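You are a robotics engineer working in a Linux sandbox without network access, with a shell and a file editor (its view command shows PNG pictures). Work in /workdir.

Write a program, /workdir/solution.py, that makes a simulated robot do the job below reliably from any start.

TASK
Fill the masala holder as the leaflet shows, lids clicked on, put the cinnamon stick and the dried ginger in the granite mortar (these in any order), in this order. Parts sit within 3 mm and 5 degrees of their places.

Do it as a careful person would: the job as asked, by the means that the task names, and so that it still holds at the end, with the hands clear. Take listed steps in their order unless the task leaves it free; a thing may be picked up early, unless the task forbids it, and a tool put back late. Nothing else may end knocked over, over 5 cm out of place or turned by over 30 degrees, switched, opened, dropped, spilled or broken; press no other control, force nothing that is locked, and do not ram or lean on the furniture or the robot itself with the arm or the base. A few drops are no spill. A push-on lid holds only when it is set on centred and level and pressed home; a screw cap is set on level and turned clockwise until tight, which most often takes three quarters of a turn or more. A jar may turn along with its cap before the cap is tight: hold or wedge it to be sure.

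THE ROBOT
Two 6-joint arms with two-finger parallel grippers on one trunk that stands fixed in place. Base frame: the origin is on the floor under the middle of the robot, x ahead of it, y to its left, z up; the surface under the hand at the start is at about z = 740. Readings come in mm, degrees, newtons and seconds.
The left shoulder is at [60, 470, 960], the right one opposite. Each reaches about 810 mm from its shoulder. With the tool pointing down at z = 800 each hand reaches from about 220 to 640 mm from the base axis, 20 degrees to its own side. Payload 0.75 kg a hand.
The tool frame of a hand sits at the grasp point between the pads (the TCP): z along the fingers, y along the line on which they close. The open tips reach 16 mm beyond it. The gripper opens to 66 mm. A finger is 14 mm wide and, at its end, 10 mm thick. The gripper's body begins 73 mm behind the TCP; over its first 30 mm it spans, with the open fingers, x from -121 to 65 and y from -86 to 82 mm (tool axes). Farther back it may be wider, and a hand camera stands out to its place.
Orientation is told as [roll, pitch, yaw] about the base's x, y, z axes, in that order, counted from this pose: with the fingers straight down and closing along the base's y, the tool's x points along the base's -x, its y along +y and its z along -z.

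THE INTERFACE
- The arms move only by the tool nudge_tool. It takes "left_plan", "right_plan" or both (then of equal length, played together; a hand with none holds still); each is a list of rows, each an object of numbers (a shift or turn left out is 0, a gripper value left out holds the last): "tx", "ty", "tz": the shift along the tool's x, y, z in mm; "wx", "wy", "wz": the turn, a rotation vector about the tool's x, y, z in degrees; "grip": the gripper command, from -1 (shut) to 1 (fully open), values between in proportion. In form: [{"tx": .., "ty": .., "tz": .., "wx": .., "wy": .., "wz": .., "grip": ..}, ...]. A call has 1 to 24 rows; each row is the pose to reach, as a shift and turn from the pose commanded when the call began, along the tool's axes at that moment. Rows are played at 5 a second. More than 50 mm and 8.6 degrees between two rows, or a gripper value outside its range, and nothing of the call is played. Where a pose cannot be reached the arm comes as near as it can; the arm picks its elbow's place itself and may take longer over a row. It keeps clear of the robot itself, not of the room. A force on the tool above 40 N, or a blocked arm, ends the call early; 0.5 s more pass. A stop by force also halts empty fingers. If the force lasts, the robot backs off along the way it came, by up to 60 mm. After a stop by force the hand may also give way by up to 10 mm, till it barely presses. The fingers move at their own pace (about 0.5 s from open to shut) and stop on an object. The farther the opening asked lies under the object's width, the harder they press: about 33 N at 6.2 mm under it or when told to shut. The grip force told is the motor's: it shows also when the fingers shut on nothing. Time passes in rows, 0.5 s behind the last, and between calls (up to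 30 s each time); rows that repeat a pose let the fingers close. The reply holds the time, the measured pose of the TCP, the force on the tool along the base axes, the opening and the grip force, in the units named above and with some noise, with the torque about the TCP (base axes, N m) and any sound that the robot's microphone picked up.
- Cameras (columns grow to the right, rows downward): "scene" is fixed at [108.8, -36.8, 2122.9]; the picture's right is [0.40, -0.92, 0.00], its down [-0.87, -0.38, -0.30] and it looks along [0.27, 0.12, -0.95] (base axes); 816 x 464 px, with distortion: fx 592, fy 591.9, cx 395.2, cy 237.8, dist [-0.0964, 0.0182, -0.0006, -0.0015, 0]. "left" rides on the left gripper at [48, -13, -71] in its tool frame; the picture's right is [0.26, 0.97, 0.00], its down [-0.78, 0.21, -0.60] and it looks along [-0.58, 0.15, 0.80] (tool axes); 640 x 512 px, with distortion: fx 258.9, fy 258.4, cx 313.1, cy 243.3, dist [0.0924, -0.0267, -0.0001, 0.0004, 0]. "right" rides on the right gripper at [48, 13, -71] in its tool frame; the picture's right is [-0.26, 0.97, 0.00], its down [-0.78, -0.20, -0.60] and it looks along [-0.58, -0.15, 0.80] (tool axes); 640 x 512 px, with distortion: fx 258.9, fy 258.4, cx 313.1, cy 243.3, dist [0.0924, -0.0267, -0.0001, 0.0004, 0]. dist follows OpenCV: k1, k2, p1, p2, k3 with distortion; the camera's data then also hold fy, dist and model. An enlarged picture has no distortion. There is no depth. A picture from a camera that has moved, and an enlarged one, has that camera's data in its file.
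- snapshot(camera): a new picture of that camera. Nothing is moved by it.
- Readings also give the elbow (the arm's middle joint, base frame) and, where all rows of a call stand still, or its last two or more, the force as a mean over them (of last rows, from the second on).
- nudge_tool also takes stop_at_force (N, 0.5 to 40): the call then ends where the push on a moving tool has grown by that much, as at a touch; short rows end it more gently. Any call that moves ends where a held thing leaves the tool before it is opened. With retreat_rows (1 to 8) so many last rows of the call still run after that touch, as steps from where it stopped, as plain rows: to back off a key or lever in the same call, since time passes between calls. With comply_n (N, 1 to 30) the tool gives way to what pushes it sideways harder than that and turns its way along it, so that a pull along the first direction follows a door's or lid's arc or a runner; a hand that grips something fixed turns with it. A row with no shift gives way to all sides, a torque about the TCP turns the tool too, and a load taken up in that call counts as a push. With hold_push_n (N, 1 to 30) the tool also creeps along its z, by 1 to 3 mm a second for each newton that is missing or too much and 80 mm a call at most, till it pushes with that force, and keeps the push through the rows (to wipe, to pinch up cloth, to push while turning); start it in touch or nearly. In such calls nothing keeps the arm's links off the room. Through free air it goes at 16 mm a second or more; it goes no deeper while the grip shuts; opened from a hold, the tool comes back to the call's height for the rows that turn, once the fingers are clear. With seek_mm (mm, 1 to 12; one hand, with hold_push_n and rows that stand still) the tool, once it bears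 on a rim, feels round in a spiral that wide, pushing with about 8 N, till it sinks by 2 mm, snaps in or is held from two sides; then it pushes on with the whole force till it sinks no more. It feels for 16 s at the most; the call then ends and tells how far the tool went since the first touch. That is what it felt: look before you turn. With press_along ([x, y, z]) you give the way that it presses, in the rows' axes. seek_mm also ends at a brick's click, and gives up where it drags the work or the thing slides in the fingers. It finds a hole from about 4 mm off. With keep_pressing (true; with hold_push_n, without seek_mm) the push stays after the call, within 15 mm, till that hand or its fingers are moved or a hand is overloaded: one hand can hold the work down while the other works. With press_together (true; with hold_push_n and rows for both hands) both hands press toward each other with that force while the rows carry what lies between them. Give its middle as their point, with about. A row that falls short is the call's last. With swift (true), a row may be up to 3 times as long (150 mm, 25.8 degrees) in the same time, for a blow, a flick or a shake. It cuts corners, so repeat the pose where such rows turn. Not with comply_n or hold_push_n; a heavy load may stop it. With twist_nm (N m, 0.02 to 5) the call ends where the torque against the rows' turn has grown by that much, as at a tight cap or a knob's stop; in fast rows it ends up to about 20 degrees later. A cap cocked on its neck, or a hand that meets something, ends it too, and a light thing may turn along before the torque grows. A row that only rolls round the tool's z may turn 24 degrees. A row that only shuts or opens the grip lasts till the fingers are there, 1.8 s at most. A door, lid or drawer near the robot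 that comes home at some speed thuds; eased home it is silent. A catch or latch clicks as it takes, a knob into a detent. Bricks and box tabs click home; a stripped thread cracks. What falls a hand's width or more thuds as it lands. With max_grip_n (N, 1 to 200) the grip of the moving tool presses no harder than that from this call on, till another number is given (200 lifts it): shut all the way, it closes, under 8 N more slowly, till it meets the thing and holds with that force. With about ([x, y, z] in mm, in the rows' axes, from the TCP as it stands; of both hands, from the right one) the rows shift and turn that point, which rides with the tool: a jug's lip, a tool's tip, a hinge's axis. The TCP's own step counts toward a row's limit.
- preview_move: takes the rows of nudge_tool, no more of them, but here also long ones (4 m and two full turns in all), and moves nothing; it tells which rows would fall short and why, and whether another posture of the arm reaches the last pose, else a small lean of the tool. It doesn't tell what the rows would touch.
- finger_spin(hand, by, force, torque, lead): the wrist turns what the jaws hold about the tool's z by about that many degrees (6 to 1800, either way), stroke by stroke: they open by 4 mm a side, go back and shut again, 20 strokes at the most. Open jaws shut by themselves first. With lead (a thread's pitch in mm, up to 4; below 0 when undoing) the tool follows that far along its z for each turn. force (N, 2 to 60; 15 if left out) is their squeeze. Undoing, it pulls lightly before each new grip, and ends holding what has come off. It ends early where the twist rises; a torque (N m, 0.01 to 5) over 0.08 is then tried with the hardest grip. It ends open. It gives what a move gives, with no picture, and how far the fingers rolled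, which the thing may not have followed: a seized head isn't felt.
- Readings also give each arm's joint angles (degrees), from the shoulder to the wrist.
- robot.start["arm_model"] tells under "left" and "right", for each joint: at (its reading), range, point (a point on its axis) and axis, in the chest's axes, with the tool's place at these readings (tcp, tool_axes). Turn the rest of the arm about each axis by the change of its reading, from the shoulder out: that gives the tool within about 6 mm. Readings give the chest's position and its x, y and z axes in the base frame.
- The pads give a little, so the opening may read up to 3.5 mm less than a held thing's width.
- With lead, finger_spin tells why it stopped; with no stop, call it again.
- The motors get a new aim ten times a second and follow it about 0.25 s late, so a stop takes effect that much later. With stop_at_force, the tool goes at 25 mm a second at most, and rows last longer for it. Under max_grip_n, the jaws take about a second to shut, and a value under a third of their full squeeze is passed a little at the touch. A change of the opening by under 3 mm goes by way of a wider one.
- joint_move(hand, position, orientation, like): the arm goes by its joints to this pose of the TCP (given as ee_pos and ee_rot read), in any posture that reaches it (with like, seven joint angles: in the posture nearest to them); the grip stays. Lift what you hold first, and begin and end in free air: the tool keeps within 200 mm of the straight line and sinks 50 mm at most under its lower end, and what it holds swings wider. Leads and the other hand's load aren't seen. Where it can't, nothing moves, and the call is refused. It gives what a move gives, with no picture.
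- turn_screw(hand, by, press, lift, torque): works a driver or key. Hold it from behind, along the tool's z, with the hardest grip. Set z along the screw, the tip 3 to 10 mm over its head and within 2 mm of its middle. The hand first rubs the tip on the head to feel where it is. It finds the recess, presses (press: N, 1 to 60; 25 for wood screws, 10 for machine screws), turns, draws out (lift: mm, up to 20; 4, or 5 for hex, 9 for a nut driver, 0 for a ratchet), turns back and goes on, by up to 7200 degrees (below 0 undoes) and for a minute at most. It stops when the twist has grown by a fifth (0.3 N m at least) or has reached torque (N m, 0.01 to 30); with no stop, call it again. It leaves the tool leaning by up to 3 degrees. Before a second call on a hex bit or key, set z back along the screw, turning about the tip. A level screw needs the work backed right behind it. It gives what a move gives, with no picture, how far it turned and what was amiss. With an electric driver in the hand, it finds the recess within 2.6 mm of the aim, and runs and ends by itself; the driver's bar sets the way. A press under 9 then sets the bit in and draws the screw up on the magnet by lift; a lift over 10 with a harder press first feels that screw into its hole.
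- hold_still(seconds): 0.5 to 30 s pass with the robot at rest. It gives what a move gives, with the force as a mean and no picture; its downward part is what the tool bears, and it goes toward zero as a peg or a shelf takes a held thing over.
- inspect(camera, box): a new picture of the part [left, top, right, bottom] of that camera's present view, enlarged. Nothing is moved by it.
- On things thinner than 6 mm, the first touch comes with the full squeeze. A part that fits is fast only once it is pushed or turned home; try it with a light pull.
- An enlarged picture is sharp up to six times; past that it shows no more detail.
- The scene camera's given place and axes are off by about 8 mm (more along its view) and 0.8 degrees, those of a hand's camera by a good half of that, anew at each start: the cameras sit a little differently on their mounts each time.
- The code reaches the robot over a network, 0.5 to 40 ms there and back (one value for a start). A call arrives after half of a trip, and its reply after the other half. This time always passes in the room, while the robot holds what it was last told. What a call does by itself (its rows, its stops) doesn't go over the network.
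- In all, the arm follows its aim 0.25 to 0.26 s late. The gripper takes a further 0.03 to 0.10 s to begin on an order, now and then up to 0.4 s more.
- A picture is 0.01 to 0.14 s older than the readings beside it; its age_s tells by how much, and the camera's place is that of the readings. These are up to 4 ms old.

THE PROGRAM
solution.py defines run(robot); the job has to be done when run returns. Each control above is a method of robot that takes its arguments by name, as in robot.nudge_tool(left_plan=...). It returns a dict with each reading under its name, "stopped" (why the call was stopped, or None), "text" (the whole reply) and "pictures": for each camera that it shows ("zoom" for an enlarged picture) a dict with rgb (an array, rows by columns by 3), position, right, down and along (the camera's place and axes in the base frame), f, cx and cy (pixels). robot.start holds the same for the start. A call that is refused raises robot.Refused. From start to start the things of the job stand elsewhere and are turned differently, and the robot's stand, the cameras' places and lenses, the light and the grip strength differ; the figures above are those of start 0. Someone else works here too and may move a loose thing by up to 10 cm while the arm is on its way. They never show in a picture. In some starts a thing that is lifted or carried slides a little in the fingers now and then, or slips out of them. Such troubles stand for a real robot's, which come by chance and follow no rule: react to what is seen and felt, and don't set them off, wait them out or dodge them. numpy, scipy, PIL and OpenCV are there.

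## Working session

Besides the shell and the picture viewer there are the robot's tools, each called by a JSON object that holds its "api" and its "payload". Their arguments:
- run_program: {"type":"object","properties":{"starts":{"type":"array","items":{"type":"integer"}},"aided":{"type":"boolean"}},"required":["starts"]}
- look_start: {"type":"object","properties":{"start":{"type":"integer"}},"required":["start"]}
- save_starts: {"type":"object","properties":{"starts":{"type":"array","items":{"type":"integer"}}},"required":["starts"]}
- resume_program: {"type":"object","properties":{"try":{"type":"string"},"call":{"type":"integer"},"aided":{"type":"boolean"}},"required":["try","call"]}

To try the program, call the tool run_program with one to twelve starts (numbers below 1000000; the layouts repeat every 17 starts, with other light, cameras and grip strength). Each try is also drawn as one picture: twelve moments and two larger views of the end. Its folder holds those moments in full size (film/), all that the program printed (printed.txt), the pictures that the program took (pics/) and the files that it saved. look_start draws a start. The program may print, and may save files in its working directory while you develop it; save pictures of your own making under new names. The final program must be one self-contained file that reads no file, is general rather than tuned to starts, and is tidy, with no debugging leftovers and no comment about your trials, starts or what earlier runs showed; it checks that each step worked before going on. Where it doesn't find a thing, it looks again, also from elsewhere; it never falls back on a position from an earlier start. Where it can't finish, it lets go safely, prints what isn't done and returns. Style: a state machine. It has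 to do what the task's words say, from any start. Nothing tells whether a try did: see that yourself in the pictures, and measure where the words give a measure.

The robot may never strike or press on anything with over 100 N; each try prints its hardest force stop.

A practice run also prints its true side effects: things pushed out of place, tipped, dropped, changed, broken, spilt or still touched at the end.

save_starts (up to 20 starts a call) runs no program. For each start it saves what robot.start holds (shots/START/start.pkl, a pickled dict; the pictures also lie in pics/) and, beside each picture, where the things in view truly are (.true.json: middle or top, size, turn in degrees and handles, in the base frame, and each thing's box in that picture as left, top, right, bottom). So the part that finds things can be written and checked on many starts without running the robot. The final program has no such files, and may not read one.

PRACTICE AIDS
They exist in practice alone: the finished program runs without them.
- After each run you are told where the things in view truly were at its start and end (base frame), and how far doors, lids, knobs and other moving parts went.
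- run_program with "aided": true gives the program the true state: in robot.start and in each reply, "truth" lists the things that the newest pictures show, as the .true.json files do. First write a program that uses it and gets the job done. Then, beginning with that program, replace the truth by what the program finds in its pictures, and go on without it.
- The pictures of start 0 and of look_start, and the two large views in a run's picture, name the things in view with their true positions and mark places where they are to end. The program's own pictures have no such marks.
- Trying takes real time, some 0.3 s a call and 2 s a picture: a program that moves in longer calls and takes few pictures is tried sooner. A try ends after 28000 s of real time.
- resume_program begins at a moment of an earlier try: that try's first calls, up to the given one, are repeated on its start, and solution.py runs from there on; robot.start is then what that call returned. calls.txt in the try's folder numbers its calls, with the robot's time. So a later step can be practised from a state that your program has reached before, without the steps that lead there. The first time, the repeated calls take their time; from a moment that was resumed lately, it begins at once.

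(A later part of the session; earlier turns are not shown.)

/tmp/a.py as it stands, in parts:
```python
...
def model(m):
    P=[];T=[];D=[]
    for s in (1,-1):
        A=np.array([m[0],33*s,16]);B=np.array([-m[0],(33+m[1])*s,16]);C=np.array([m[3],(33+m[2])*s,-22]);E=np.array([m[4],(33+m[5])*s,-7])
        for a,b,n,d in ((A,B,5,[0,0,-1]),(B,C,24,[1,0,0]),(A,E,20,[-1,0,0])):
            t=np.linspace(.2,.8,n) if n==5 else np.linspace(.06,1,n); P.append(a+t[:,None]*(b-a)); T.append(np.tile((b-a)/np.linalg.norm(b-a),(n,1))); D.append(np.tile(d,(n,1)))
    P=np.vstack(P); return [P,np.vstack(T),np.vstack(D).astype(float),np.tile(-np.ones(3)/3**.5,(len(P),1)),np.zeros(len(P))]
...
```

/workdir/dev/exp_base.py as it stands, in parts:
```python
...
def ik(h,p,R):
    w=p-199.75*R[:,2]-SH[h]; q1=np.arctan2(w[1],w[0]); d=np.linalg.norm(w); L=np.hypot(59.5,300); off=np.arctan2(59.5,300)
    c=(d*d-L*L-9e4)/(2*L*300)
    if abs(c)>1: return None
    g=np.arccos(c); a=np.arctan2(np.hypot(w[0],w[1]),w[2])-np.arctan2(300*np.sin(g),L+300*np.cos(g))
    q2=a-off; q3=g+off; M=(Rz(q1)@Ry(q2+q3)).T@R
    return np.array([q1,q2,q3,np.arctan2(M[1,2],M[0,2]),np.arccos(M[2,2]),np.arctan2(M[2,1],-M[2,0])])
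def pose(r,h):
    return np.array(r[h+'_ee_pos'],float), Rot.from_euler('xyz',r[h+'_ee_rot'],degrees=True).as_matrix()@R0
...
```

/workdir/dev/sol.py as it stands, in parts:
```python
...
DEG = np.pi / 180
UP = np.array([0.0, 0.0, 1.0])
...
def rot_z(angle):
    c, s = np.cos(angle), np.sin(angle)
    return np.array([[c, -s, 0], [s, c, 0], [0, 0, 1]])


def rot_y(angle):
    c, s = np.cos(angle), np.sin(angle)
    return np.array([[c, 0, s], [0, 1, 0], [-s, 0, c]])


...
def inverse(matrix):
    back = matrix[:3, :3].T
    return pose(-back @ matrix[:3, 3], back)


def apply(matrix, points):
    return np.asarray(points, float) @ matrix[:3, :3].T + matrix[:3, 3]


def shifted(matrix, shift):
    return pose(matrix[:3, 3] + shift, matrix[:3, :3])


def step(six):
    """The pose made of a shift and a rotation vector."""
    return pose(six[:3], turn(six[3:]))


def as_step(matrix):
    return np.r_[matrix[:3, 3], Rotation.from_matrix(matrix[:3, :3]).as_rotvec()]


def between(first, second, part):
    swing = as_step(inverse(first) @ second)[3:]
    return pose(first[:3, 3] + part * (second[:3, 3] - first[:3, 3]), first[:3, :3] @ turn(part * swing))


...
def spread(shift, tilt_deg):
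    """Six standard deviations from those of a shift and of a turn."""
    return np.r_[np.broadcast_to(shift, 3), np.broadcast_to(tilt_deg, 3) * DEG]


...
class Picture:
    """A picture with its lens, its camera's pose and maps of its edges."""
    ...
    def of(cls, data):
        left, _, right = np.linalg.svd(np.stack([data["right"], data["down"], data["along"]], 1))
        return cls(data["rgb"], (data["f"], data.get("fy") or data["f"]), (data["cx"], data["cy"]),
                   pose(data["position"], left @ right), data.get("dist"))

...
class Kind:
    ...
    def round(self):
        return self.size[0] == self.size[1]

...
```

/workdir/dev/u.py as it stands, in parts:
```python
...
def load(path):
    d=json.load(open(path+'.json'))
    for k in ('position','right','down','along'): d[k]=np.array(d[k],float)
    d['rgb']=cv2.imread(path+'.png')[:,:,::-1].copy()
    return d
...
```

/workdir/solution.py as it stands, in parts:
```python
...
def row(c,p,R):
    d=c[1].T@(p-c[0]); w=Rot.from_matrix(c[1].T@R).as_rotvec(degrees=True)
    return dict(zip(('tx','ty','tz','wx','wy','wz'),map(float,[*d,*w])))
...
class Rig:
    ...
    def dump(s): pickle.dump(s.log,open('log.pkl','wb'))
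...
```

```bash
cd /workdir && cat > /tmp/k3.py <<'EOF'
from u import *
from exp_base import *
L=pickle.load(open('/workdir/runs/008_start2/log.pkl','rb'))
e=[e for e in L if 'cmd' in e][30]; print({k:v for k,v in e['r'].items() if k.startswith(('left','time'))})
print([e for e in L if 'pic' in e][3]['pic'])
L=pickle.load(open('/workdir/runs/007_start6/log.pkl','rb'))
np.set_printoptions(precision=2,suppress=True,linewidth=170)
for e in L[:62]:
    h=e['h']; print(e['tag'][:5],np.degrees(ik(h,*e['cmd'])),np.degrees(ik(h,*e['cmd'])-ik(h,*pose(e['r'],h))))
EOF
./py /tmp/k3.py
```

```text
{'time_s': 82.2, 'left_ee_pos': [494.2, 238.7, 909.2], 'left_ee_rot': [0.2, -0.1, -18.5], 'left_wrist_force': [1.8, -0.6, 2.5], 'left_moment': [0.02, 0.05, 0.0], 'left_gripper_width': 65.8, 'left_finger_force': 0.0, 'left_joint angles': [28.1, 30.3, 0.0, 75.1, -0.2, 74.5, 9.6], 'left_elbow': [240.2, 373.6, 1190.0], "left joints allow a turn about the tool's z of": [180.0, -160.0]}
{'position': array([345.8, 326. , 936.9]), 'right': array([ 0.0958,  0.9946, -0.0403]), 'down': array([ 0.6945, -0.0378,  0.7185]), 'along': array([ 0.7131, -0.0968, -0.6944]), 'f': 258.9, 'cx': 313.1, 'cy': 243.3, 'fy': 258.4, 'dist': array([ 0.0924, -0.0267, -0.0001,  0.0004,  0.    ]), 'model': 'radial', 'age_s': 0.039}
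 [  4.76 -22.34 114.32  -0.    88.02   4.76] [ 0.65 -0.55 -0.44 -0.52  0.72  0.68]
 [-34.99  40.32  66.98  -0.01  47.7    0.01] [-0.47 -0.38 -0.57 -0.1  -0.76  0.01]
still [-34.99  40.32  66.98  -0.01  47.7    0.01] [-0.46 -0.59 -0.26  0.   -0.55 -0.24]
still [-34.99  40.32  66.98  -0.01  47.7    0.01] [-0.45 -0.63 -0.18 -0.   -0.59 -0.23]
still [-34.99  40.32  66.98  -0.01  47.7    0.01] [-0.44 -0.61 -0.24 -0.01 -0.45 -0.21]
still [-34.99  40.32  66.98  -0.01  47.7    0.01] [-0.41 -0.7  -0.09 -0.02 -0.52 -0.18]
still [-34.99  40.32  66.98  -0.01  47.7    0.01] [-0.4  -0.78  0.02  0.03 -0.54 -0.29]
ramp [-34.74  40.57  66.73   0.24  47.95   0.26] [-0.13 -0.55 -0.24  0.16 -0.25 -0.23]
ramp [-34.49  40.82  66.48   0.49  48.2    0.51] [-0.05 -0.62 -0.17  0.1  -0.4   0.07]
ramp [-34.24  41.07  66.23   0.74  48.45   0.76] [-0.02 -0.45 -0.33  0.38 -0.16  0.01]
ramp [-33.99  41.32  65.98   0.99  48.7    1.01] [ 0.14 -0.23 -0.65 -0.21  0.01  0.19]
ramp [-33.74  41.57  65.73   1.24  48.95   1.26] [ 0.17 -0.13 -0.82 -0.07  0.04  0.2 ]
ramp [-33.49  41.82  65.48   1.49  49.2    1.51] [ 0.13 -0.14 -1.03  0.1   0.12  0.13]
ramp [-33.24  42.07  65.23   1.74  49.45   1.76] [ 0.05 -0.3  -0.67  0.2  -0.3  -0.03]
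ramp [-32.99  42.32  64.98   1.99  49.7    2.01] [-0.02 -0.05 -0.95  0.4   0.1  -0.14]
ramp [-32.74  42.57  64.73   2.24  49.95   2.26] [ 0.   -0.05 -1.21  0.48  0.21  0.01]
ramp [-32.49  42.82  64.48   2.49  50.2    2.51] [ 0.18 -0.44 -0.59 -0.1  -0.11  0.32]
ramp [-32.24  43.07  64.23   2.74  50.45   2.76] [ 0.12 -0.22 -0.82  0.25  0.15  0.31]
ramp [-31.99  43.32  63.98   2.99  50.7    3.01] [-0.   -0.17 -1.07  0.45  0.36 -0.42]
ramp [-32.24  43.07  64.23   2.74  50.45   2.76] [-0.16 -0.56 -0.4   0.12 -0.27 -0.45]
ramp [-32.49  42.82  64.48   2.49  50.2    2.51] [-0.16 -0.86 -0.1  -0.12 -0.27  0.1 ]
ramp [-32.74  42.57  64.73   2.24  49.95   2.26] [-0.08 -1.1  -0.15 -0.32 -0.16  0.24]
ramp [-32.99  42.32  64.98   1.99  49.7    2.01] [-0.05 -1.37  0.15 -0.44 -0.45  0.16]
ramp [-33.24  42.07  65.23   1.74  49.45   1.76] [-0.1  -1.59 -0.08 -0.37 -0.08  0.1 ]
ramp [-33.49  41.82  65.48   1.49  49.2    1.51] [-0.08 -1.89  0.24 -0.36 -0.47 -0.07]
ramp [-33.74  41.57  65.73   1.24  48.95   1.26] [-0.11 -2.1  -0.25 -0.39 -0.04 -0.15]
ramp [-33.99  41.32  65.98   0.99  48.7    1.01] [-0.14 -2.39  0.11 -0.22 -0.38 -0.2 ]
ramp [-34.24  41.07  66.23   0.74  48.45   0.76] [-0.26 -2.5  -0.44  0.06  0.11 -0.29]
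ramp [-34.49  40.82  66.48   0.49  48.2    0.51] [-0.07 -2.75 -0.19 -0.18 -0.15 -0.05]
ramp [-34.74  40.57  66.73   0.24  47.95   0.26] [-0.15 -2.75 -0.52  0.01  0.13 -0.15]
ramp [-34.99  40.32  66.98  -0.01  47.7    0.01] [ 0.01 -3.03 -0.17 -0.22 -0.2   0.06]
ramp [-35.24  40.07  67.23  -0.26  47.45  -0.24] [-0.12 -3.02 -0.02 -0.01 -0.21 -0.1 ]
ramp [-35.49  39.82  67.48  -0.51  47.2   -0.49] [-0.06 -3.18  0.33 -0.2  -0.45 -0.02]
ramp [-35.74  39.57  67.73  -0.76  46.95  -0.74] [-0.17 -3.12  0.24 -0.05 -0.45 -0.04]
ramp [-35.99  39.32  67.98  -1.01  46.7   -0.99] [-0.2  -3.26  0.47  0.07 -0.69 -0.25]
ramp [-36.24  39.07  68.23  -1.26  46.45  -1.24] [-0.05 -3.13  0.27 -0.18 -0.46 -0.05]
ramp [-36.49  38.82  68.48  -1.51  46.2   -1.49] [-0.22 -3.09  0.32 -0.1  -0.48 -0.18]
ramp [-36.74  38.57  68.73  -1.76  45.95  -1.74] [-0.2  -3.08  0.25 -0.06 -0.44 -0.21]
ramp [-36.99  38.32  68.98  -2.01  45.7   -1.99] [-0.25 -2.93  0.03  0.02 -0.4  -0.33]
ramp [-37.24  38.07  69.23  -2.26  45.45  -2.24] [-0.17 -2.78 -0.19  0.08 -0.46 -0.41]
ramp [-37.49  37.82  69.48  -2.51  45.2   -2.49] [-0.2  -2.87 -0.1   0.2  -0.38 -0.65]
ramp [-37.74  37.57  69.73  -2.76  44.95  -2.74] [-0.16 -2.72 -0.34 -0.07 -0.18 -0.  ]
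ramp [-37.99  37.32  69.98  -3.01  44.7   -2.99] [-0.19 -2.54 -0.78 -0.07  0.07  0.02]
ramp [-37.74  37.57  69.73  -2.76  44.95  -2.74] [-0.02 -2.24 -1.13  0.44  0.43 -0.54]
ramp [-37.49  37.82  69.48  -2.51  45.2   -2.49] [ 0.13 -2.02 -0.73  0.02  0.01 -0.34]
ramp [-37.24  38.07  69.23  -2.26  45.45  -2.24] [ 0.14 -1.7  -1.05  0.15  0.36 -0.04]
ramp [-36.99  38.32  68.98  -2.01  45.7   -1.99] [ 0.03 -1.47 -0.22  0.49 -0.38 -0.25]
ramp [-36.74  38.57  68.73  -1.76  45.95  -1.74] [ 0.12 -1.21 -0.44  0.01 -0.32 -0.08]
ramp [-36.49  38.82  68.48  -1.51  46.2   -1.49] [ 0.13 -1.   -0.59  0.2  -0.13  0.08]
ramp [-36.24  39.07  68.23  -1.26  46.45  -1.24] [ 0.1  -0.7  -0.55  0.46 -0.13  0.08]
ramp [-35.99  39.32  67.98  -1.01  46.7   -0.99] [ 0.2  -0.47 -0.43 -0.14 -0.16  0.5 ]
ramp [-35.74  39.57  67.73  -0.76  46.95  -0.74] [ 0.13 -0.46 -0.23  0.16 -0.55 -0.2 ]
ramp [-35.49  39.82  67.48  -0.51  47.2   -0.49] [ 0.21 -0.37 -0.4   0.23 -0.11  0.01]
ramp [-35.24  40.07  67.23  -0.26  47.45  -0.24] [ 0.17 -0.41 -0.55  0.22  0.02  0.  ]
ramp [-34.99  40.32  66.98  -0.01  47.7    0.01] [ 0.14 -0.55 -0.37  0.27 -0.28  0.04]
still [-34.99  40.32  66.98  -0.01  47.7    0.01] [ 0.12 -0.63 -0.17  0.29 -0.39  0.01]
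still [-34.99  40.32  66.98  -0.01  47.7    0.01] [ 0.09 -0.71 -0.    0.3  -0.48 -0.03]
away [-31.99  43.32  69.98   2.99  50.7    3.01] [ 0.1  -0.65  0.74  0.23 -0.21  0.31]
dithe [-34.99  40.32  66.98  -0.01  47.7    0.01] [-0.03 -2.35 -0.4  -0.07 -0.05 -0.07]
still [-34.99  40.32  66.98  -0.01  47.7    0.01] [-0.02 -2.34 -0.36 -0.07 -0.11 -0.06]
away [-37.99  37.32  63.98  -3.01  44.7   -2.99] [ 0.06 -2.56 -1.62 -0.6   0.13  0.21]
dithe [-34.99  40.32  66.98  -0.01  47.7    0.01] [ 0.08 -1.05 -0.22 -0.05 -0.23  0.11]
```

```bash
cd /workdir
cat > src/40_arm.py <<'EOF'


# ---------------------------------------------------------------- the arms

SIDES = {"left": 1, "right": -1}
UPPER_ARM, FOREARM, HAND = np.array([59.5, 0, 300]), 300.0, 199.75
LOWEST_JOINTS = np.array([-170, -95, 20, -150, 18, -165]) * DEG
HIGHEST_JOINTS = np.array([170, 66, 165, 150, 118, 165]) * DEG


def shoulder(hand):
    return np.array([60.0, 470.0 * SIDES[hand], 960.0])


def chain(hand, joints):
    """The tool's pose, the six joint axes and a point on each of them."""
    base = rot_z(joints[0])
    elbow = shoulder(hand) + base @ rot_y(joints[1]) @ UPPER_ARM
    forearm = base @ rot_y(joints[1] + joints[2])
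    wrist = elbow + FOREARM * forearm[:, 2]
    rolled = forearm @ rot_z(joints[3])
    rotation = rolled @ rot_y(joints[4]) @ rot_z(joints[5])
    axes = np.array([UP, base[:, 1], base[:, 1], forearm[:, 2], rolled[:, 1], rotation[:, 2]])
    points = np.array([shoulder(hand), shoulder(hand), elbow, wrist, wrist, wrist])
    return pose(wrist + HAND * rotation[:, 2], rotation), axes, points


def forward(hand, joints):
    return chain(hand, joints)[0]


def backward(hand, tool):
    """The joint angles for a tool pose; the arm comes out stretched where that is too far."""
    x, y, z = tool[:3, 3] - HAND * tool[:3, 2] - shoulder(hand)
    upper, offset = np.linalg.norm(UPPER_ARM), np.arctan2(UPPER_ARM[0], UPPER_ARM[2])
    bend = np.arccos(np.clip((x * x + y * y + z * z - upper ** 2 - FOREARM ** 2) / (2 * upper * FOREARM), -1, 1))
    lean = np.arctan2(np.hypot(x, y), z) - np.arctan2(FOREARM * np.sin(bend), upper + FOREARM * np.cos(bend))
    heading = np.arctan2(y, x)
    wrist = (rot_z(heading) @ rot_y(lean + bend)).T @ tool[:3, :3]
    return np.array([heading, lean - offset, bend + offset, np.arctan2(wrist[1, 2], wrist[0, 2]),
                     np.arccos(np.clip(wrist[2, 2], -1, 1)), np.arctan2(wrist[2, 1], -wrist[2, 0])])


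def joint_room(joints):
    return np.minimum(joints - LOWEST_JOINTS, HIGHEST_JOINTS - joints).min()


def torques(hand, joints, force, own_weight=True):
    """What the arm's weight and a force (N) on the tool do to each joint, in N m."""
    tool, axes, points = chain(hand, joints)
    loads = [(tool[:3, 3], np.asarray(force, float), 6)]
    if own_weight:
        loads += [(points[1:3].mean(0), -12.8 * UP, 2), (points[2:4].mean(0), -9.8 * UP, 3),
                  (apply(tool, (-10, 0, -120)), -8.8 * UP, 6)]
    return sum((np.cross(place - points, pull) * axes).sum(1) * (np.arange(6) < count) for place, pull, count in loads) / 1000


def aimed(azimuth, tilt, roll=0.0):
    """The tool's rotation with the fingers tilted from straight down toward an azimuth."""
    return rot_z(azimuth) @ rot_y(np.pi - tilt) @ rot_z(roll)


class Calibration:
    """Where the hand and its camera truly are at given joint readings.

    The numbers: six joint offsets, the joints' give under load, a shift of the base and the camera's seat.
    """

    EXPECTED = np.r_[np.zeros(6), np.array([0, 0.05, 0.05, 0.5, 0.5, 0]) * DEG, np.zeros(9)]
    SPREAD = np.r_[np.full(6, 2 * DEG), np.array([1e-4, 0.05, 0.05, 0.3, 0.3, 1e-4]) * DEG, (15, 15, 2), spread(6, 0.45)]

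    def __init__(self, hand, mount):
        self.hand, self.given_mount = hand, mount
        self.numbers, self.views, self.seat = self.EXPECTED.copy(), [], None

    @property
    def mount(self):
        return self.given_mount @ step(np.r_[self.given_mount[:3, :3].T @ self.numbers[15:18], self.numbers[18:]])

    def errors(self, joints, load):
        return self.numbers[:6] + self.numbers[6:12] * torques(self.hand, joints, -9.81 * load * UP)

    def tool(self, joints, load=0.0):
        return shifted(forward(self.hand, joints + self.errors(joints, load)), self.numbers[12:15])

    def joints(self, tool, load=0.0):
        true = backward(self.hand, shifted(tool, -self.numbers[12:15]))
        return true - self.errors(true - self.errors(true, load), load)

    def misses(self, numbers):
        self.numbers = numbers
        parts = [(numbers - self.EXPECTED) / self.SPREAD]
        parts += [as_step(inverse(self.tool(joints)) @ camera @ inverse(self.mount)) / spread(0.5, 0.15)
                  for joints, camera in self.views]
        if self.seat is not None:
            parts.append((numbers[15:18] - self.seat) / 0.6)
        return np.concatenate(parts)

    def solve(self):
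        numbers = self.numbers
        for _ in range(3):
            misses = self.misses(numbers)
            slopes = np.array([self.misses(numbers + 1e-3 * nudge) - misses for nudge in np.diag(self.SPREAD)]).T / 1e-3
            numbers = numbers - self.SPREAD * np.linalg.lstsq(slopes, misses, rcond=None)[0]
        return np.abs(self.misses(numbers)[len(numbers):]).max()


class Stopped(Exception):
    """A move ended early."""


class Arm:
    """One arm. It is commanded joint by joint, so that each joint's friction can be allowed for."""

    def __init__(self, robot, hand):
        self.robot, self.hand, self.side = robot, hand, SIDES[hand]
        self.load = 0.0
        self.take(robot.start)
        self.commanded = self.reading
        self.model = Calibration(hand, inverse(self.reading) @ Picture.of(robot.start["pictures"][hand]).camera)

    def take(self, reply):
        self.reply = reply
        swing = Rotation.from_euler("xyz", reply[self.hand + "_ee_rot"], degrees=True).as_matrix()
        self.reading = pose(reply[self.hand + "_ee_pos"], swing @ rot_y(np.pi))
        self.joints = backward(self.hand, self.reading)
        self.opening = reply[self.hand + "_gripper_width"]

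    @property
    def tool(self):
        return self.model.tool(self.joints, self.load)

    def picture(self):
        reply = self.robot.snapshot(camera=self.hand)
        if self.hand + "_ee_pos" in reply:
            self.take(reply)
        picture = Picture.of(reply["pictures"][self.hand])
        picture.camera = self.tool @ self.model.mount
        return picture

    def lag(self, joints, direction):
        """By how much the command must lead these joint angles, moving in this direction (-1..1 for each)."""
        weight = torques(self.hand, joints, -9.81 * self.load * UP)[1]
        middle = np.array([0, -0.3 - 0.125 * weight, -0.33, 0, -0.1, 0]) * DEG
        friction = np.array([0.15, 0.5 + 0.075 * weight, 0.47, 0.12, 0.24, 0.13]) * DEG
        return middle + direction * friction

    def play(self, commands, opening=None, **options):
        """Play joint commands, one a row."""
        poses, last = [], self.commanded
        for joints in commands:
            goal = forward(self.hand, joints)
            gap = as_step(inverse(last) @ goal)
            count = int(max(np.linalg.norm(gap[:3]) / 49, np.linalg.norm(gap[3:]) / (8.4 * DEG))) + 1
            poses += [between(last, goal, (index + 1) / count) for index in range(count)]
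            last = goal
        for first in range(0, len(poses), 24):
            part = poses[first:first + 24]
            steps = [as_step(inverse(self.commanded) @ goal) / spread(1, 1) for goal in part]
            rows = [dict(zip(("tx", "ty", "tz", "wx", "wy", "wz"), map(float, six))) for six in steps]
            if opening is not None:
                rows[0]["grip"] = float(np.clip(opening / 33 - 1, -1, 1))
            self.take(self.robot.nudge_tool(**{self.hand + "_plan": rows}, **options))
            self.commanded = part[-1]
            trace(self, part, opening)  #DEV
            if self.reply["stopped"]:
                if "now the measured one" in self.reply["text"]:
                    self.commanded = self.reading
                raise Stopped(self.reply["stopped"])

    def follow(self, path, **options):
        """Run through these joint angles, leading each joint by its lag."""
        commands, last, direction = [], self.joints, np.zeros(6)
        for joints in path:
            direction = np.where(np.abs(joints - last) > 0.03 * DEG, np.sign(joints - last), direction)
            commands.append(joints + self.lag(joints, direction))
            last = joints
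        self.play(commands, **options)

    def sweep(self, goal, **options):
        """Go straight to these joint angles."""
        start = self.joints
        count = int(np.abs(goal - start).max() / (5 * DEG)) + 3
        self.follow([start + part * (goal - start) for part in eased(count)], **options)

    def wake(self):
        """Make the commanded pose a known one."""
        position = [330.0, 380.0 * self.side, 1030.0]
        self.take(self.robot.joint_move(hand=self.hand, position=position, orientation=[0.0, 0.0, 0.0]))
        self.commanded = pose(position, rot_y(np.pi))
        self.sweep(np.array([-40 * self.side, -5, 95, 0, 90, 0]) * DEG)

    def park(self):
        self.sweep(np.array([-90 * self.side, -10, 95, 0, 90, 0]) * DEG)


def eased(count):
    """Fractions of a way that starts and ends gently."""
    even = np.arange(1, count + 1) / count
    return 0.3 * even + 0.7 * even ** 2 * (3 - 2 * even)
EOF
cat > dev/build.py <<'EOF'
"""build.py [extra.py] -> dev/sol.py (with dev lines); with an argument also writes solution.py; 'final' strips the dev lines"""
import glob,sys,os
src=''.join(open(f).read() for f in sorted(glob.glob('/workdir/src/*.py')))
dev=open('/workdir/dev/devtools.py').read()
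open('/workdir/dev/sol.py','w').write(src+dev)
if __name__=='__main__':
    if sys.argv[1]=='final':
        out=''.join(l for l in src.splitlines(True) if not l.rstrip().endswith('#DEV'))
    elif sys.argv[1]=='dev': out=src+dev
    else: out=src+dev+open(sys.argv[1]).read()
    compile(out,'solution.py','exec'); open('/workdir/solution.py','w').write(out); print(len(out.splitlines()),'lines')
EOF
cat > dev/devtools.py <<'EOF'


import pickle as _pickle, time as _time
np.set_printoptions(precision=2, suppress=True, linewidth=200)
_FILES = {}
def _file(name, mode):
    if name not in _FILES: _FILES[name] = open(name, mode, buffering=0 if 'b' in mode else 1)
    return _FILES[name]
def note(*a): print(*a, file=_file('out.txt', 'w'))
def keep(**k): _pickle.dump(k, _file('log.pkl', 'wb'))
def trace(arm, part, opening):
    keep(what='move', hand=arm.hand, rows=len(part), command=backward(arm.hand, part[-1]), joints=arm.joints, load=arm.load, opening=opening,
         reply={k: v for k, v in arm.reply.items() if k not in ('pictures', 'truth')})
def read_log(path):
    out = []
    with open(path + '/log.pkl', 'rb') as f:
        while True:
            try: out.append(_pickle.load(f))
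            except EOFError: return out
EOF
cat > dev/e_fine.py <<'EOF'


def run(robot):
    arms = {h: Arm(robot, h) for h in SIDES}
    for a in arms.values(): a.wake(); a.park()
    r = robot.snapshot(camera='left'); note(list(r.keys()), r['text'])
    rng = np.random.default_rng(int(arms['left'].reading[0, 3] * 10))
    a = arms['right']
    def at(radius, tilt, z=900, az=0): 
        b = 45 * DEG
        return pose((60 + radius * np.cos(b), -470 + radius * np.sin(b), z), aimed(b + az * DEG, tilt * DEG))
    def err(goal): return (a.reading[:3, 3] - goal[:3, 3]) @ rot_z(45 * DEG)
    def wrist_for(goal):
        tool, axes, points = chain(a.hand, a.joints)
        J = np.cross(axes, tool[:3, 3] - points).T[:2, 3:5]
        q = a.joints.copy(); q[3:5] += np.linalg.solve(J, (goal - tool)[:2, 3]); return q
    def dither(q, amp, n):
        return [q + np.array(amp) * DEG * (-1) ** i * (1 - i / n) for i in range(n)] + [q]
    for radius, tilt in ((660, 35), (540, 5)):
      for strategy in ('int', 'wint', 'wdith', 'wback', 'dith'):
        for trial in range(4):
            goal = shifted(at(radius, tilt), rng.uniform(-15, 15, 3)); q = backward(a.hand, goal)
            a.sweep(backward(a.hand, shifted(goal, rng.uniform(-30, 30, 3) + 60 * UP)))
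            a.follow([backward(a.hand, shifted(goal, UP * z)) for z in (40, 30, 20, 12, 6, 2, 0)])
            errs = [err(goal)]
            a.play([a.joints + a.lag(a.joints, 0)]); errs.append(err(goal))
            cmd = a.joints + a.lag(a.joints, 0); bias = np.zeros(6)
            for it in range(7):
                if strategy == 'int':
                    cmd = cmd + 0.8 * (q - a.joints); a.play([cmd])
                elif strategy == 'wint':
                    cmd = cmd + (wrist_for(goal) - a.joints); a.play([cmd])
                elif strategy == 'wdith':
                    w = wrist_for(goal); c = cmd.copy(); c[3:5] = (w + a.lag(w, 0) + bias)[3:5]
                    a.play(dither(c, [0, 0, 0, 1, 1, 0], 8)); bias += 0.6 * (w - a.joints)
                elif strategy == 'wback':
                    w = wrist_for(goal); c = cmd.copy(); c[3:5] = (w + a.lag(w, 1) + bias)[3:5]
                    a.play([c - np.array([0, 0, 0, 1, 1, 0]) * DEG * k for k in (2, 2, 1, 0)]); bias += 0.8 * (w - a.joints)
                else:
                    a.play(dither(q + a.lag(q, 0) + bias, [.6, 2.2, 1.2, 1, 1, 1], 12)); bias += 0.6 * (q - a.joints)
                errs.append(err(goal))
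            errs = np.array(errs)
            note(radius, strategy, 'first', errs[0].round(1), 'lateral', np.hypot(errs[:, 0], errs[:, 1]).round(1), 'z', errs[-1, 2].round(1))
            c = backward(a.hand, a.commanded); before = a.joints.copy(); c[1] = (a.joints + a.lag(a.joints, 1))[1]
            a.play([c + np.array([0, k, 0, 0, 0, 0]) * DEG for k in (0, .3, .6, .9)])
            note('     q2 only', (a.joints - before) / DEG)
EOF
python dev/build.py dev/e_fine.py
```

```text
1072 lines
```

{"api": "run_program", "payload": {"starts": [1,2]}}

```text
start 1: the program ran to its end; ended at 747 s after 447 calls; force stops 0; side effects: none; picture: runs/012_start1/film.png
truly, at the start (base frame, mm): teak masala holder middle [497.0, -32.0, 756.0], turned -90.0 degrees; clove tin middle [356.0, 126.0, 772.0], turned 179.0 degrees; cardamom tin middle [346.0, 354.0, 772.0], turned -101.0 degrees; pepper tin middle [449.0, 235.0, 772.0], turned -141.0 degrees; tea leaf tin middle [645.0, 370.0, 772.0], turned -52.0 degrees; granite mortar middle [458.0, -310.0, 773.0], turned -16.0 degrees; granite pestle middle [570.0, -312.0, 760.0], turned -90.0 degrees; wooden scoop middle [325.0, -292.0, 755.0], turned 118.0 degrees; steel tin lid middle [539.0, 358.0, 753.0], turned 80.0 degrees; steel tin lid middle [721.0, 291.0, 747.0], turned -3.0 degrees; steel tin lid middle [685.0, 120.0, 751.0], turned -29.0 degrees; steel tin lid middle [455.0, 375.0, 753.0], turned -97.0 degrees; cinnamon stick middle [309.0, 268.0, 754.0], turned -96.0 degrees; dried ginger middle [322.0, -185.0, 754.0], turned -2.0 degrees; cream work board middle [482.0, -32.0, 745.0], turned -90.0 degrees
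truly, at the end (base frame, mm): teak masala holder middle [497.0, -32.0, 756.0], turned -90.0 degrees; clove tin middle [356.0, 126.0, 772.0], turned 179.0 degrees; cardamom tin middle [346.0, 354.0, 772.0], turned -101.0 degrees; pepper tin middle [449.0, 235.0, 772.0], turned -141.0 degrees; tea leaf tin middle [645.0, 370.0, 772.0], turned -52.0 degrees; granite mortar middle [458.0, -310.0, 773.0], turned -16.0 degrees; granite pestle middle [570.0, -312.0, 760.0], turned -90.0 degrees; wooden scoop middle [325.0, -292.0, 755.0], turned 118.0 degrees; steel tin lid middle [539.0, 358.0, 753.0], turned 80.0 degrees; steel tin lid middle [721.0, 291.0, 747.0], turned -3.0 degrees; steel tin lid middle [685.0, 120.0, 751.0], turned -29.0 degrees; steel tin lid middle [455.0, 375.0, 753.0], turned -97.0 degrees; cinnamon stick middle [309.0, 268.0, 754.0], turned -96.0 degrees; dried ginger middle [322.0, -185.0, 754.0], turned -2.0 degrees; cream work board middle [482.0, -32.0, 745.0], turned -90.0 degrees; leaflet middle [851.0, -56.0, 873.0], turned -89.0 degrees

start 2: the program ran to its end; ended at 759 s after 447 calls; force stops 0; side effects: none; picture: runs/012_start2/film.png
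truly, at the start (base frame, mm): teak masala holder middle [447.0, 68.0, 756.0], turned -90.0 degrees; clove tin middle [503.0, 519.0, 766.0], turned 74.0 degrees; cardamom tin middle [282.0, 269.0, 772.0], turned -125.0 degrees; pepper tin middle [358.0, 310.0, 772.0], turned 145.0 degrees; tea leaf tin middle [646.0, 408.0, 766.0], turned -73.0 degrees; granite mortar middle [426.0, -265.0, 773.0], turned -141.0 degrees; granite pestle middle [520.0, -212.0, 760.0], turned -90.0 degrees; wooden scoop middle [303.0, -249.0, 755.0], turned 33.0 degrees; steel tin lid middle [541.0, 432.0, 753.0], turned 4.0 degrees; steel tin lid middle [534.0, 286.0, 753.0], turned 97.0 degrees; steel tin lid middle [635.0, 253.0, 751.0], turned 153.0 degrees; steel tin lid middle [369.0, 479.0, 753.0], turned 40.0 degrees; cinnamon stick middle [599.0, 136.0, 754.0], turned -13.0 degrees; dried ginger middle [379.0, -147.0, 754.0], turned 128.0 degrees; cream work board middle [432.0, 68.0, 745.0], turned -90.0 degrees
truly, at the end (base frame, mm): teak masala holder middle [447.0, 68.0, 756.0], turned -90.0 degrees; clove tin middle [503.0, 519.0, 766.0], turned 74.0 degrees; cardamom tin middle [282.0, 269.0, 772.0], turned -125.0 degrees; pepper tin middle [358.0, 310.0, 772.0], turned 145.0 degrees; tea leaf tin middle [646.0, 408.0, 766.0], turned -73.0 degrees; granite mortar middle [426.0, -265.0, 773.0], turned -141.0 degrees; granite pestle middle [520.0, -212.0, 760.0], turned -90.0 degrees; wooden scoop middle [303.0, -249.0, 755.0], turned 33.0 degrees; steel tin lid middle [541.0, 432.0, 753.0], turned 4.0 degrees; steel tin lid middle [534.0, 286.0, 753.0], turned 97.0 degrees; steel tin lid middle [635.0, 253.0, 751.0], turned 153.0 degrees; steel tin lid middle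 [369.0, 479.0, 753.0], turned 40.0 degrees; cinnamon stick middle [599.0, 136.0, 754.0], turned -13.0 degrees; dried ginger middle [379.0, -147.0, 754.0], turned 128.0 degrees; cream work board middle [432.0, 68.0, 745.0], turned -90.0 degrees; leaflet middle [792.0, 57.0, 873.0], turned -91.0 degrees
```

```bash
cd /workdir; cat runs/012_start1/out.txt | cut -c1-900; grep -v 'q2 only' runs/012_start2/out.txt | tail -40 | cut -c1-200
```

```text
['stopped', 'text', 'taken', 'pictures'] taken
660 int first [-0.7  0.7 -2.5] lateral [1.  1.1 0.9 1.2 1.1 0.2 0.2 1.3 1.4] z -2.4
     q2 only [ 0.01  1.23 -0.23 -0.18  0.01  0.07]
660 int first [-0.7 -0.6 -1.2] lateral [0.9 0.8 1.5 1.2 1.2 0.  1.1 0.7 0.5] z -0.9
     q2 only [ 0.02  0.77  0.28  0.16 -0.25  0.14]
660 int first [-1.1 -0.8 -2.3] lateral [1.3 1.1 1.3 1.1 1.1 0.9 0.8 0.8 1.6] z 1.0
     q2 only [ 0.02  1.17 -0.31 -0.4  -0.16  0.24]
660 int first [-0.5 -0.6 -2.4] lateral [0.8 1.3 1.8 0.2 0.1 0.3 1.5 1.6 0.5] z -1.8
     q2 only [-0.05  1.1  -0.12 -0.03  0.43 -0.17]
660 wint first [-1.1 -1.  -1.8] lateral [1.5 1.4 0.6 1.  0.7 0.7 0.8 0.7 0.9] z -0.3
     q2 only [-0.01  1.14 -0.06  0.21  0.21  0.02]
660 wint first [-0.1 -0.4 -2.3] lateral [0.4 0.2 0.1 0.1 0.1 0.1 0.1 0.1 0.3] z -1.8
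     q2 only [ 0.02  1.02 -0.09 -0.11  0.08  0.18]
660 wint first [-0.8 -2.  -1.9] lateral [2.1 1.9 1.  0.8 0.3 0.3 0.1 0.3 0.2] z -1.9
     q2 only [-0.04  1.03 -0.01  0.28  0.28 -0.08]
660 wint first [-0.4  1.6 -3.4] lateral [1.6 1.9 0.4 0.5 0.6 0.9 1.1 1.  1.2] z -3.4
     q2 only [ 0.    0.82  0.43  0.24 -0.55 -0.  ]
660 wdith first [-0.5 -1.5 -1.2] lateral [1.6 1.6 0.9 0.4 0.3 0.6 0.6 0.3 0.3] z -0.0
     q2 only [-0.02  1.01 -0.03 -0.37 -0.08  0.19]
660 wdith first [-1.2  1.6 -1.9] lateral [2.  2.1 0.7 0.3 0.6 1.  0.6 1.  2.2] z 2.0
     q2 only [ 0.04  1.09  0.08 -0.12  0.22  0.25]
660 wdith first [ 0.4 -1.9 -2.6] lateral [1.9 1.7 0.2 0.5 0.2 0.9 1.4 0.4 1.5] z -4.6
     q2 only [-0.01  1.    0.54  0.08 -0.54  0.01]
660 wdith first [-0.4  0.5 -2.1] lateral [0.6 1.1 0.4 1.4 2.  1.  0.3 0.5 0.2] z 0.0
     q2 only [ 0.    0.99  0.05  0.06 -0.64  0.04]
660 wback first [ 0.  -0.8 -1.2] lateral [0.8 1.1 1.  0.6 1.9 0.3 0.5 1.9 1.5] z -1.8
     q2 only [-0.04  1.11  0.    0.37  0.08 -0.13]
660 wback first [-0.8  1.1 -2.7] lateral [1.4 1.6 0.7 1.3 0.6 0.8 1.  0.4 1.3] z 0.1
     q2 only [ 0.02  1.34  0.   -0.01  0.35  0.03]
660 wback first [ 0.2 -0.  -3.3] lateral [0.2 0.3 1.5 1.8 1.3 0.4 0.4 1.  1.1] z -3.7
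     q2 only [-0.02  1.1  -0.13  0.04  0.43 -0.14]
660 wback first [-0.3  0.9 -1.8] lateral [1.  1.4 1.  0.3 0.9 1.1 0.5 1.9 1. ] z -0.2
     q2 only [-0.03  1.13 -0.02  0.3   0.49 -0.09]
660 dith first [-1.3  0.5 -2.4] lateral [1.4 1.6 2.3 2.8 1.5 1.5 1.2 2.  1.1] z -0.4
     q2 only [-0.05  0.81  0.26  0.33 -0.17 -0.12]
660 dith first [-0.2  0.2 -1.9] lateral [0.3 0.4 2.9 2.7 1.  2.4 0.9 1.3 2.7] z -8.7
     q2 only [-0.15  1.05 -0.19  0.79 -0.06 -0.75]
660 dith first [-0.7 -0.5 -3.1] lateral [0.8 0.8 2.5 0.7 2.5 1.8 2.  1.  0.2] z 3.0
     q2 only [-0.03  1.04  0.3   0.03 -0.04 -0.04]
660 dith first [-0.6 -0.3 -2.7] lateral [0.7 1.2 0.5 2.1 2.5 3.  1.1 2.2 0.8] z 4.5
     q2 only [-0.    1.14 -0.41  0.07  0.37  0.03]
540 int first [ 0.5 -1.1 -1.6] lateral [1.2 1.2 1.4 0.9 0.2 0.9 0.8 0.7 1. ] z -2.3
     q2 only [-0.01  0.85  0.45  0.01 -0.2  -0.01]
540 int first [ 0.6 -0.  -1.8] lateral [0.6 0.6 0.7 0.7 0.9 0.2 0.9 1.2 0.9] z -1.9
     q2 only [-0.05  0.93 -0.09  0.12  0.05  0.01]
540 int first [ 0.  -1.1 -1.6] lateral [1.1 0.9 0.9 2.5 0.4 0.3 0.4 0.3 0.7] z 1.9
     q2 only [-0.03  0.83  0.26 -0.05 -0.69  0.49]
540 int first [-0.4  0.3 -1.6] lateral [0.5 0.4 0.4 0.9 0.2 0.1 0.2 1.5 1.4] z -0.2
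     q2 only [-0.03  0.7   0.66  0.01 -0.26 -0.03]
540 wint first [-0.9 -0.5 -1.9] lateral [1.  1.4 1.2 0.4 0.5 1.1 0.8 0.7 2.5] z -5.1
     q2 only [-0.03  0.94 -0.02  0.11 -0.22 -0.06]
540 wint first [-0.  -0.  -2.7] lateral [0.  0.7 0.5 0.3 0.2 0.1 0.  0.  0.1] z -4.9
     q2 only [ 0.02  1.01 -0.02  0.21  0.31  0.05]
540 wint first [-1.5 -1.2 -2.7] lateral [1.9 3.  1.4 0.3 1.1 0.4 0.5 0.5 1.4] z -6.4
     q2 only [-0.05  1.19 -0.39  0.03  0.2  -0.05]
540 wint first [ 0.8 -3.  -1.5] lateral [3.1 3.1 1.2 0.4 0.4 0.3 1.1 0.6 0.4] z -2.3
     q2 only [ 0.04  0.84  0.27  0.   -0.41  0.13]
540 wdith first [-0.6 -0.7 -1.9] lateral [0.9 0.9 0.2 0.6 1.3 1.1 0.5 0.2 0.3] z -3.6
     q2 only [-0.04  0.82  0.02 -0.1  -0.04 -0.01]
540 wdith first [ 0.3  1.4 -3.2] lateral [1.4 1.6 0.8 0.4 0.8 1.  0.1 0.3 0.7] z -3.4
     q2 only [ 0.01  0.93  0.33  0.08 -0.26  0.08]
540 wdith first [-0.1  1.  -1.1] lateral [1.  1.2 0.6 0.5 0.2 0.3 0.6 0.7 0.5] z -1.5
     q2 only [-0.02  0.98 -0.09  0.   -0.28 -0.02]
540 wdith first [ 0.6 -1.  -2.1] lateral [1.1 1.9 0.6 0.4 0.6 0.6 0.8 0.5 0.3] z -1.8
     q2 only [-0.05  0.94 -0.06  0.12 -0.09 -0.09]
540 wback first [-0.3  1.2 -3.6] lateral [1.3 1.4 0.3 1.  0.9 1.9 1.2 1.2 0.5] z -4.3
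     q2 only [-0.01  0.62  0.18  0.1  -0.1  -0.04]
540 wback first [-1.  -1.  -2.2] lateral [1.4 2.  1.6 1.1 0.9 0.9 0.3 0.2 0.7] z -2.9
     q2 only [-0.02  0.54  0.22  0.2   0.04  0.01]
540 wback first [-0.2  1.3 -9.4] lateral [1.3 1.3 0.4 1.  1.7 1.1 2.2 1.  1.2] z -10.4
     q2 only [ 0.01  1.1  -0.47  0.01  0.56  0.11]
540 wback first [-0.7  0.9 -2.4] lateral [1.2 0.9 1.4 0.3 0.6 1.4 0.3 0.7 0.6] z -5.2
     q2 only [ 0.02  0.76 -0.21  0.09  0.35  0.09]
540 dith first [-0.8 -0.5 -0.5] lateral [0.9 0.8 1.4 0.6 2.3 1.6 2.4 1.1 1.3] z -2.2
     q2 only [-0.    0.83  0.05  0.09 -0.08 -0.03]
540 dith first [-0.2  0.3 -2.3] lateral [0.3 0.4 0.1 1.3 0.7 2.  2.9 0.6 0.9] z -0.8
     q2 only [-0.01  1.29 -0.19  0.18 -0.    0.03]
540 dith first [-0.1 -0.2 -2.3] lateral [0.2 0.9 2.  0.7 1.5 1.9 0.8 2.2 1.2] z -3.0
     q2 only [ 0.03  0.78  0.15 -0.12 -0.32  0.07]
540 dith first [ 0.8 -0.1 -2.4] lateral [0.8 0.6 0.3 1.7 2.8 2.1 0.8 2.7 1.6] z -2.1
     q2 only [ 0.01  1.01 -0.15  0.1   0.44 -0.02]
660 int first [ 0.5  0.2 -1.9] lateral [0.6 0.6 0.8 1.  1.9 0.6 0.9 0.6 0.5] z -0.4
660 int first [-0.5 -1.4 -3.7] lateral [1.5 1.9 1.7 0.7 0.3 1.2 2.3 1.4 0.9] z 2.8
660 int first [-2.  -1.6 -3.5] lateral [2.6 3.1 3.  1.2 1.7 1.8 0.5 0.4 0.5] z -1.1
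660 int first [-0.7  0.1 -1.8] lateral [0.7 0.8 0.9 0.5 1.5 0.5 0.4 2.  2.2] z -2.5
660 wint first [-1.8  0.5 -2.9] lateral [1.9 1.3 0.4 0.6 0.7 0.3 0.3 1.  0.9] z -0.1
660 wint first [-1.9  1.3 -3.5] lateral [2.3 2.8 0.6 0.7 0.8 0.6 1.3 0.4 0.7] z -3.8
660 wint first [-0.5  2.  -2.3] lateral [2.1 1.7 0.3 0.2 0.1 0.1 0.7 0.8 0.7] z -3.7
660 wint first [ 0.4  0.6 -2. ] lateral [0.7 0.2 0.2 0.2 0.2 0.2 0.4 1.1 1.1] z -4.0
660 wdith first [-1.9  1.2 -2.9] lateral [2.3 2.9 1.2 0.8 1.  0.7 0.8 1.9 0.9] z -3.7
660 wdith first [-1.4  0.1 -6.8] lateral [1.4 1.7 0.5 1.3 0.3 0.7 1.3 0.4 0.3] z -4.9
660 wdith first [-1.5 -0.5 -1.9] lateral [1.5 1.7 0.8 0.4 0.5 0.3 0.6 0.6 1. ] z 1.3
660 wdith first [-1.9  0.7 -2.9] lateral [2.1 2.5 1.3 0.4 1.1 0.5 0.4 0.1 0.3] z -2.2
660 wback first [-1.4  0.8 -2.7] lateral [1.6 3.2 1.2 0.9 0.3 0.9 0.4 1.  0.7] z -5.2
660 wback first [-1.7  0.9 -2.4] lateral [2.  1.9 0.9 0.9 0.7 0.7 0.1 1.6 0.7] z -1.9
660 wback first [-0.9  0.1 -4. ] lateral [0.9 1.9 0.4 0.6 2.2 1.4 1.1 0.4 0.7] z -5.7
660 wback first [-1.5  0.1 -3.2] lateral [1.5 1.3 1.1 0.8 0.7 1.2 0.4 0.8 0.8] z -3.4
660 dith first [-1.5  1.5 -3.6] lateral [2.1 1.8 1.3 3.6 2.  3.  1.5 1.2 2.1] z -2.7
660 dith first [-2.5  3.  -3.8] lateral [3.9 3.7 2.1 0.2 3.1 0.6 1.5 0.9 0.8] z 1.6
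660 dith first [-1.9  1.3 -1.9] lateral [2.3 2.1 3.1 3.4 3.  0.1 2.4 0.7 0.3] z -1.1
660 dith first [-1.3  1.3 -3.8] lateral [1.8 2.  0.8 1.2 1.3 1.8 1.7 2.1 0.4] z 0.6
540 int first [-0.7  1.3 -2. ] lateral [1.5 1.5 1.6 1.5 1.2 1.  2.3 0.8 0.7] z 0.7
540 int first [-0.4  1.8 -1.1] lateral [1.8 1.4 1.3 1.7 0.4 1.2 1.2 1.7 0.5] z 1.1
540 int first [-0.7  3.  -1.4] lateral [3.  3.  2.4 1.6 1.  1.  1.1 1.7 1.6] z 0.6
540 int first [-0.4  1.3 -3. ] lateral [1.4 1.6 1.6 1.5 0.4 0.5 1.7 0.6 0.5] z -1.2
540 wint first [ -2.1   2.2 -22.2] lateral [3.  3.6 1.6 1.2 0.9 0.4 0.1 0.2 0.8] z -23.0
540 wint first [-1.7  3.2 -2.3] lateral [3.6 3.6 1.  0.5 0.2 0.3 0.3 0.2 0.3] z -2.0
540 wint first [-1.8  0.4 -2.7] lateral [1.8 2.7 0.7 0.7 1.  0.9 0.4 0.4 1. ] z -6.1
540 wint first [ 0.3  4.6 -2.7] lateral [4.6 7.  1.9 0.3 0.3 0.1 0.4 0.9 1.1] z -1.3
540 wdith first [-1.3  1.7 -4.9] lateral [2.2 2.4 1.1 1.8 0.5 1.1 1.1 0.8 0.9] z -2.5
540 wdith first [ 0.1  0.8 -3. ] lateral [0.8 1.2 1.6 1.8 0.3 0.3 0.6 0.1 0.4] z -0.3
540 wdith first [-0.9  3.  -2.4] lateral [3.1 3.4 0.5 0.7 1.  0.6 0.2 1.2 0.8] z -4.5
540 wdith first [-2.   1.2 -2.4] lateral [2.3 3.2 1.9 0.9 1.  2.1 0.9 1.7 0.6] z -6.5
540 wback first [ 0.2  0.4 -2. ] lateral [0.5 0.4 1.2 0.6 0.4 1.6 1.8 0.9 1.9] z -2.1
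540 wback first [ -1.9   0.8 -13.4] lateral [2.  2.2 0.7 0.9 0.3 1.3 2.2 0.8 2.1] z -14.3
540 wback first [-1.6  1.4 -5.9] lateral [2.1 2.3 0.7 1.3 0.1 0.7 0.8 0.1 1.4] z -7.0
540 wback first [-1.4  0.7 -2.5] lateral [1.6 2.1 0.2 0.9 1.  1.5 1.2 0.8 1.7] z -6.3
540 dith first [-1.5  1.9 -2.4] lateral [2.4 4.  0.7 1.1 1.2 1.1 1.4 1.1 0.7] z 1.2
540 dith first [-1.7 -0.3 -6.6] lateral [1.7 1.8 2.5 2.3 2.5 1.5 2.6 1.6 2. ] z -2.4
540 dith first [-0.7  1.9 -1.8] lateral [2.  2.  2.3 2.  0.8 1.3 0.4 0.8 1.3] z -3.1
540 dith first [-2.1  1.7 -3.6] lateral [2.7 2.9 0.4 1.  1.7 0.6 2.4 1.6 1.4] z -6.4
```

```bash
cd /workdir && cat > /tmp/k4.py <<'EOF'
import build
from sol import *
for s in (1,2):
    L=read_log(f'runs/012_start{s}'); L=[e for e in L if e['hand']=='right'][2:]
    print(len(L))
    dev=[]
    for i in range(40):
        T=L[11*i:11*i+11]
        a,b=T[-2]['joints'],T[-1]['joints']; 
        arc=a.copy(); 
        pa,pb=forward('right',a)[:3,3],forward('right',b)[:3,3]
        arc[1]+=0.01; d=forward('right',arc)[:3,3]-pa; d*= (pb-pa)[2]/d[2]
        dev.append(((pb-pa-d)@rot_z(45*DEG))[:2])
        lag=(T[1]['command']-T[1]['joints'])/DEG
        if abs(lag[1]+.2)>.6: print(i,'sweep end',forward('right',T[0]['joints'])[:3,3],(T[0]['command']-T[0]['joints'])/DEG,'\n  follow end',forward('right',T[1]['joints'])[:3,3],forward('right',T[1]['command'])[:3,3],lag,T[1]['rows'],T[1]['reply']['time_s']-T[0]['reply']['time_s'],T[1]['reply']['text'][:200])
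    dev=np.array(dev); print('dev from arc',dev.mean(0),dev.std(0),np.abs(dev).max(0))
    lag=np.array([(L[11*i+1]['command']-L[11*i+1]['joints'])/DEG for i in range(40)]); print(np.median(lag[:20],0),lag[:20].std(0),np.median(lag[20:],0))
EOF
./py /tmp/k4.py
```

```text
440
34 sweep end [478.5 -50.5 934.3] [ 0.09 -0.03 -1.89 -0.01  0.79 -0.02] 
  follow end [448.7 -72.7 893.8] [449.05 -71.51 905.63] [ 0.01 -1.26  0.08  0.13 -0.03 -0.11] 7 2.0 time_s: 595.6
left_ee_pos: [59.3, 149.0, 1103.7]
left_ee_rot: [0.1, -6.5, -90.4]
left_wrist_force: [1.1, 0.7, 0.6]
left_moment: [0.0, 0.03, 0.06]
left_gripper_width: 65.9
left_finger_force: 0.1
left_j
dev from arc [-0.1   0.05] [0.81 0.4 ] [1.65 1.08]
[ 0.03 -0.46  0.04 -0.08 -0.4   0.03] [0.11 0.15 0.29 0.2  0.27 0.24] [ 0.04 -0.33 -0.15 -0.06 -0.02  0.05]
440
9 sweep end [538.8  23.8 969.5] [ 0.24  0.11 -2.13 -0.28  0.59  0.68] 
  follow end [526.6   6.6 896.9] [529.41   6.85 907.48] [-0.18 -0.8  -0.06  0.09 -0.39 -0.05] 7 1.9000000000000057 time_s: 130.8
left_ee_pos: [59.6, 148.8, 1099.4]
left_ee_rot: [-0.2, -6.4, -90.0]
left_wrist_force: [0.1, -0.1, -0.6]
left_moment: [-0.03, 0.02, -0.01]
left_gripper_width: 65.8
left_finger_force: 0.1

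24 sweep end [465.2 -52.7 975. ] [-0.23  0.27 -2.88 -0.    1.   -0.21] 
  follow end [447.4 -76.1 889.8] [451.72 -76.3  914.34] [-0.38 -2.52 -0.03  0.12 -0.06 -0.36] 7 2.1000000000000227 time_s: 439.3
left_ee_pos: [59.5, 148.9, 1099.8]
left_ee_rot: [-0.2, -6.4, -90.1]
left_wrist_force: [-0.1, 0.0, -0.4]
left_moment: [0.02, -0.02, 0.0]
left_gripper_width: 65.8
left_finger_force: 0.0
le
28 sweep end [460.  -55.9 923.8] [-0.33 -0.79 -0.46  0.56  0.34 -0.6 ] 
  follow end [444.6 -85.5 885.2] [448.11 -85.87 892.34] [-0.3  -0.81  0.13  0.03 -0.52 -0.25] 7 1.8999999999999773 time_s: 483.5
left_ee_pos: [59.5, 148.9, 1099.8]
left_ee_rot: [-0.2, -6.4, -90.1]
left_wrist_force: [-0.3, 0.0, 0.6]
left_moment: [0.02, 0.02, -0.01]
left_gripper_width: 65.8
left_finger_force: 0.1
le
33 sweep end [445.1 -53.2 983.3] [ 0.03 -0.32 -1.23  0.1   0.36  0.02] 
  follow end [448.2 -80.2 895.8] [451.42 -79.59 911.5 ] [-0.24 -1.34 -0.53  0.13  0.26 -0.22] 7 1.900000000000091 time_s: 588.2
left_ee_pos: [59.5, 148.9, 1099.8]
left_ee_rot: [-0.2, -6.4, -90.1]
left_wrist_force: [-0.3, 0.7, 0.1]
left_moment: [-0.02, 0.0, -0.04]
left_gripper_width: 65.8
left_finger_force: 0.1
le
dev from arc [-0.09  0.14] [0.81 0.42] [1.83 0.91]
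[-0.08 -0.32 -0.34  0.13 -0.19 -0.1 ] [0.12 0.22 0.42 0.2  0.3  0.23] [-0.24 -0.35 -0.33  0.14 -0.07 -0.31]
```

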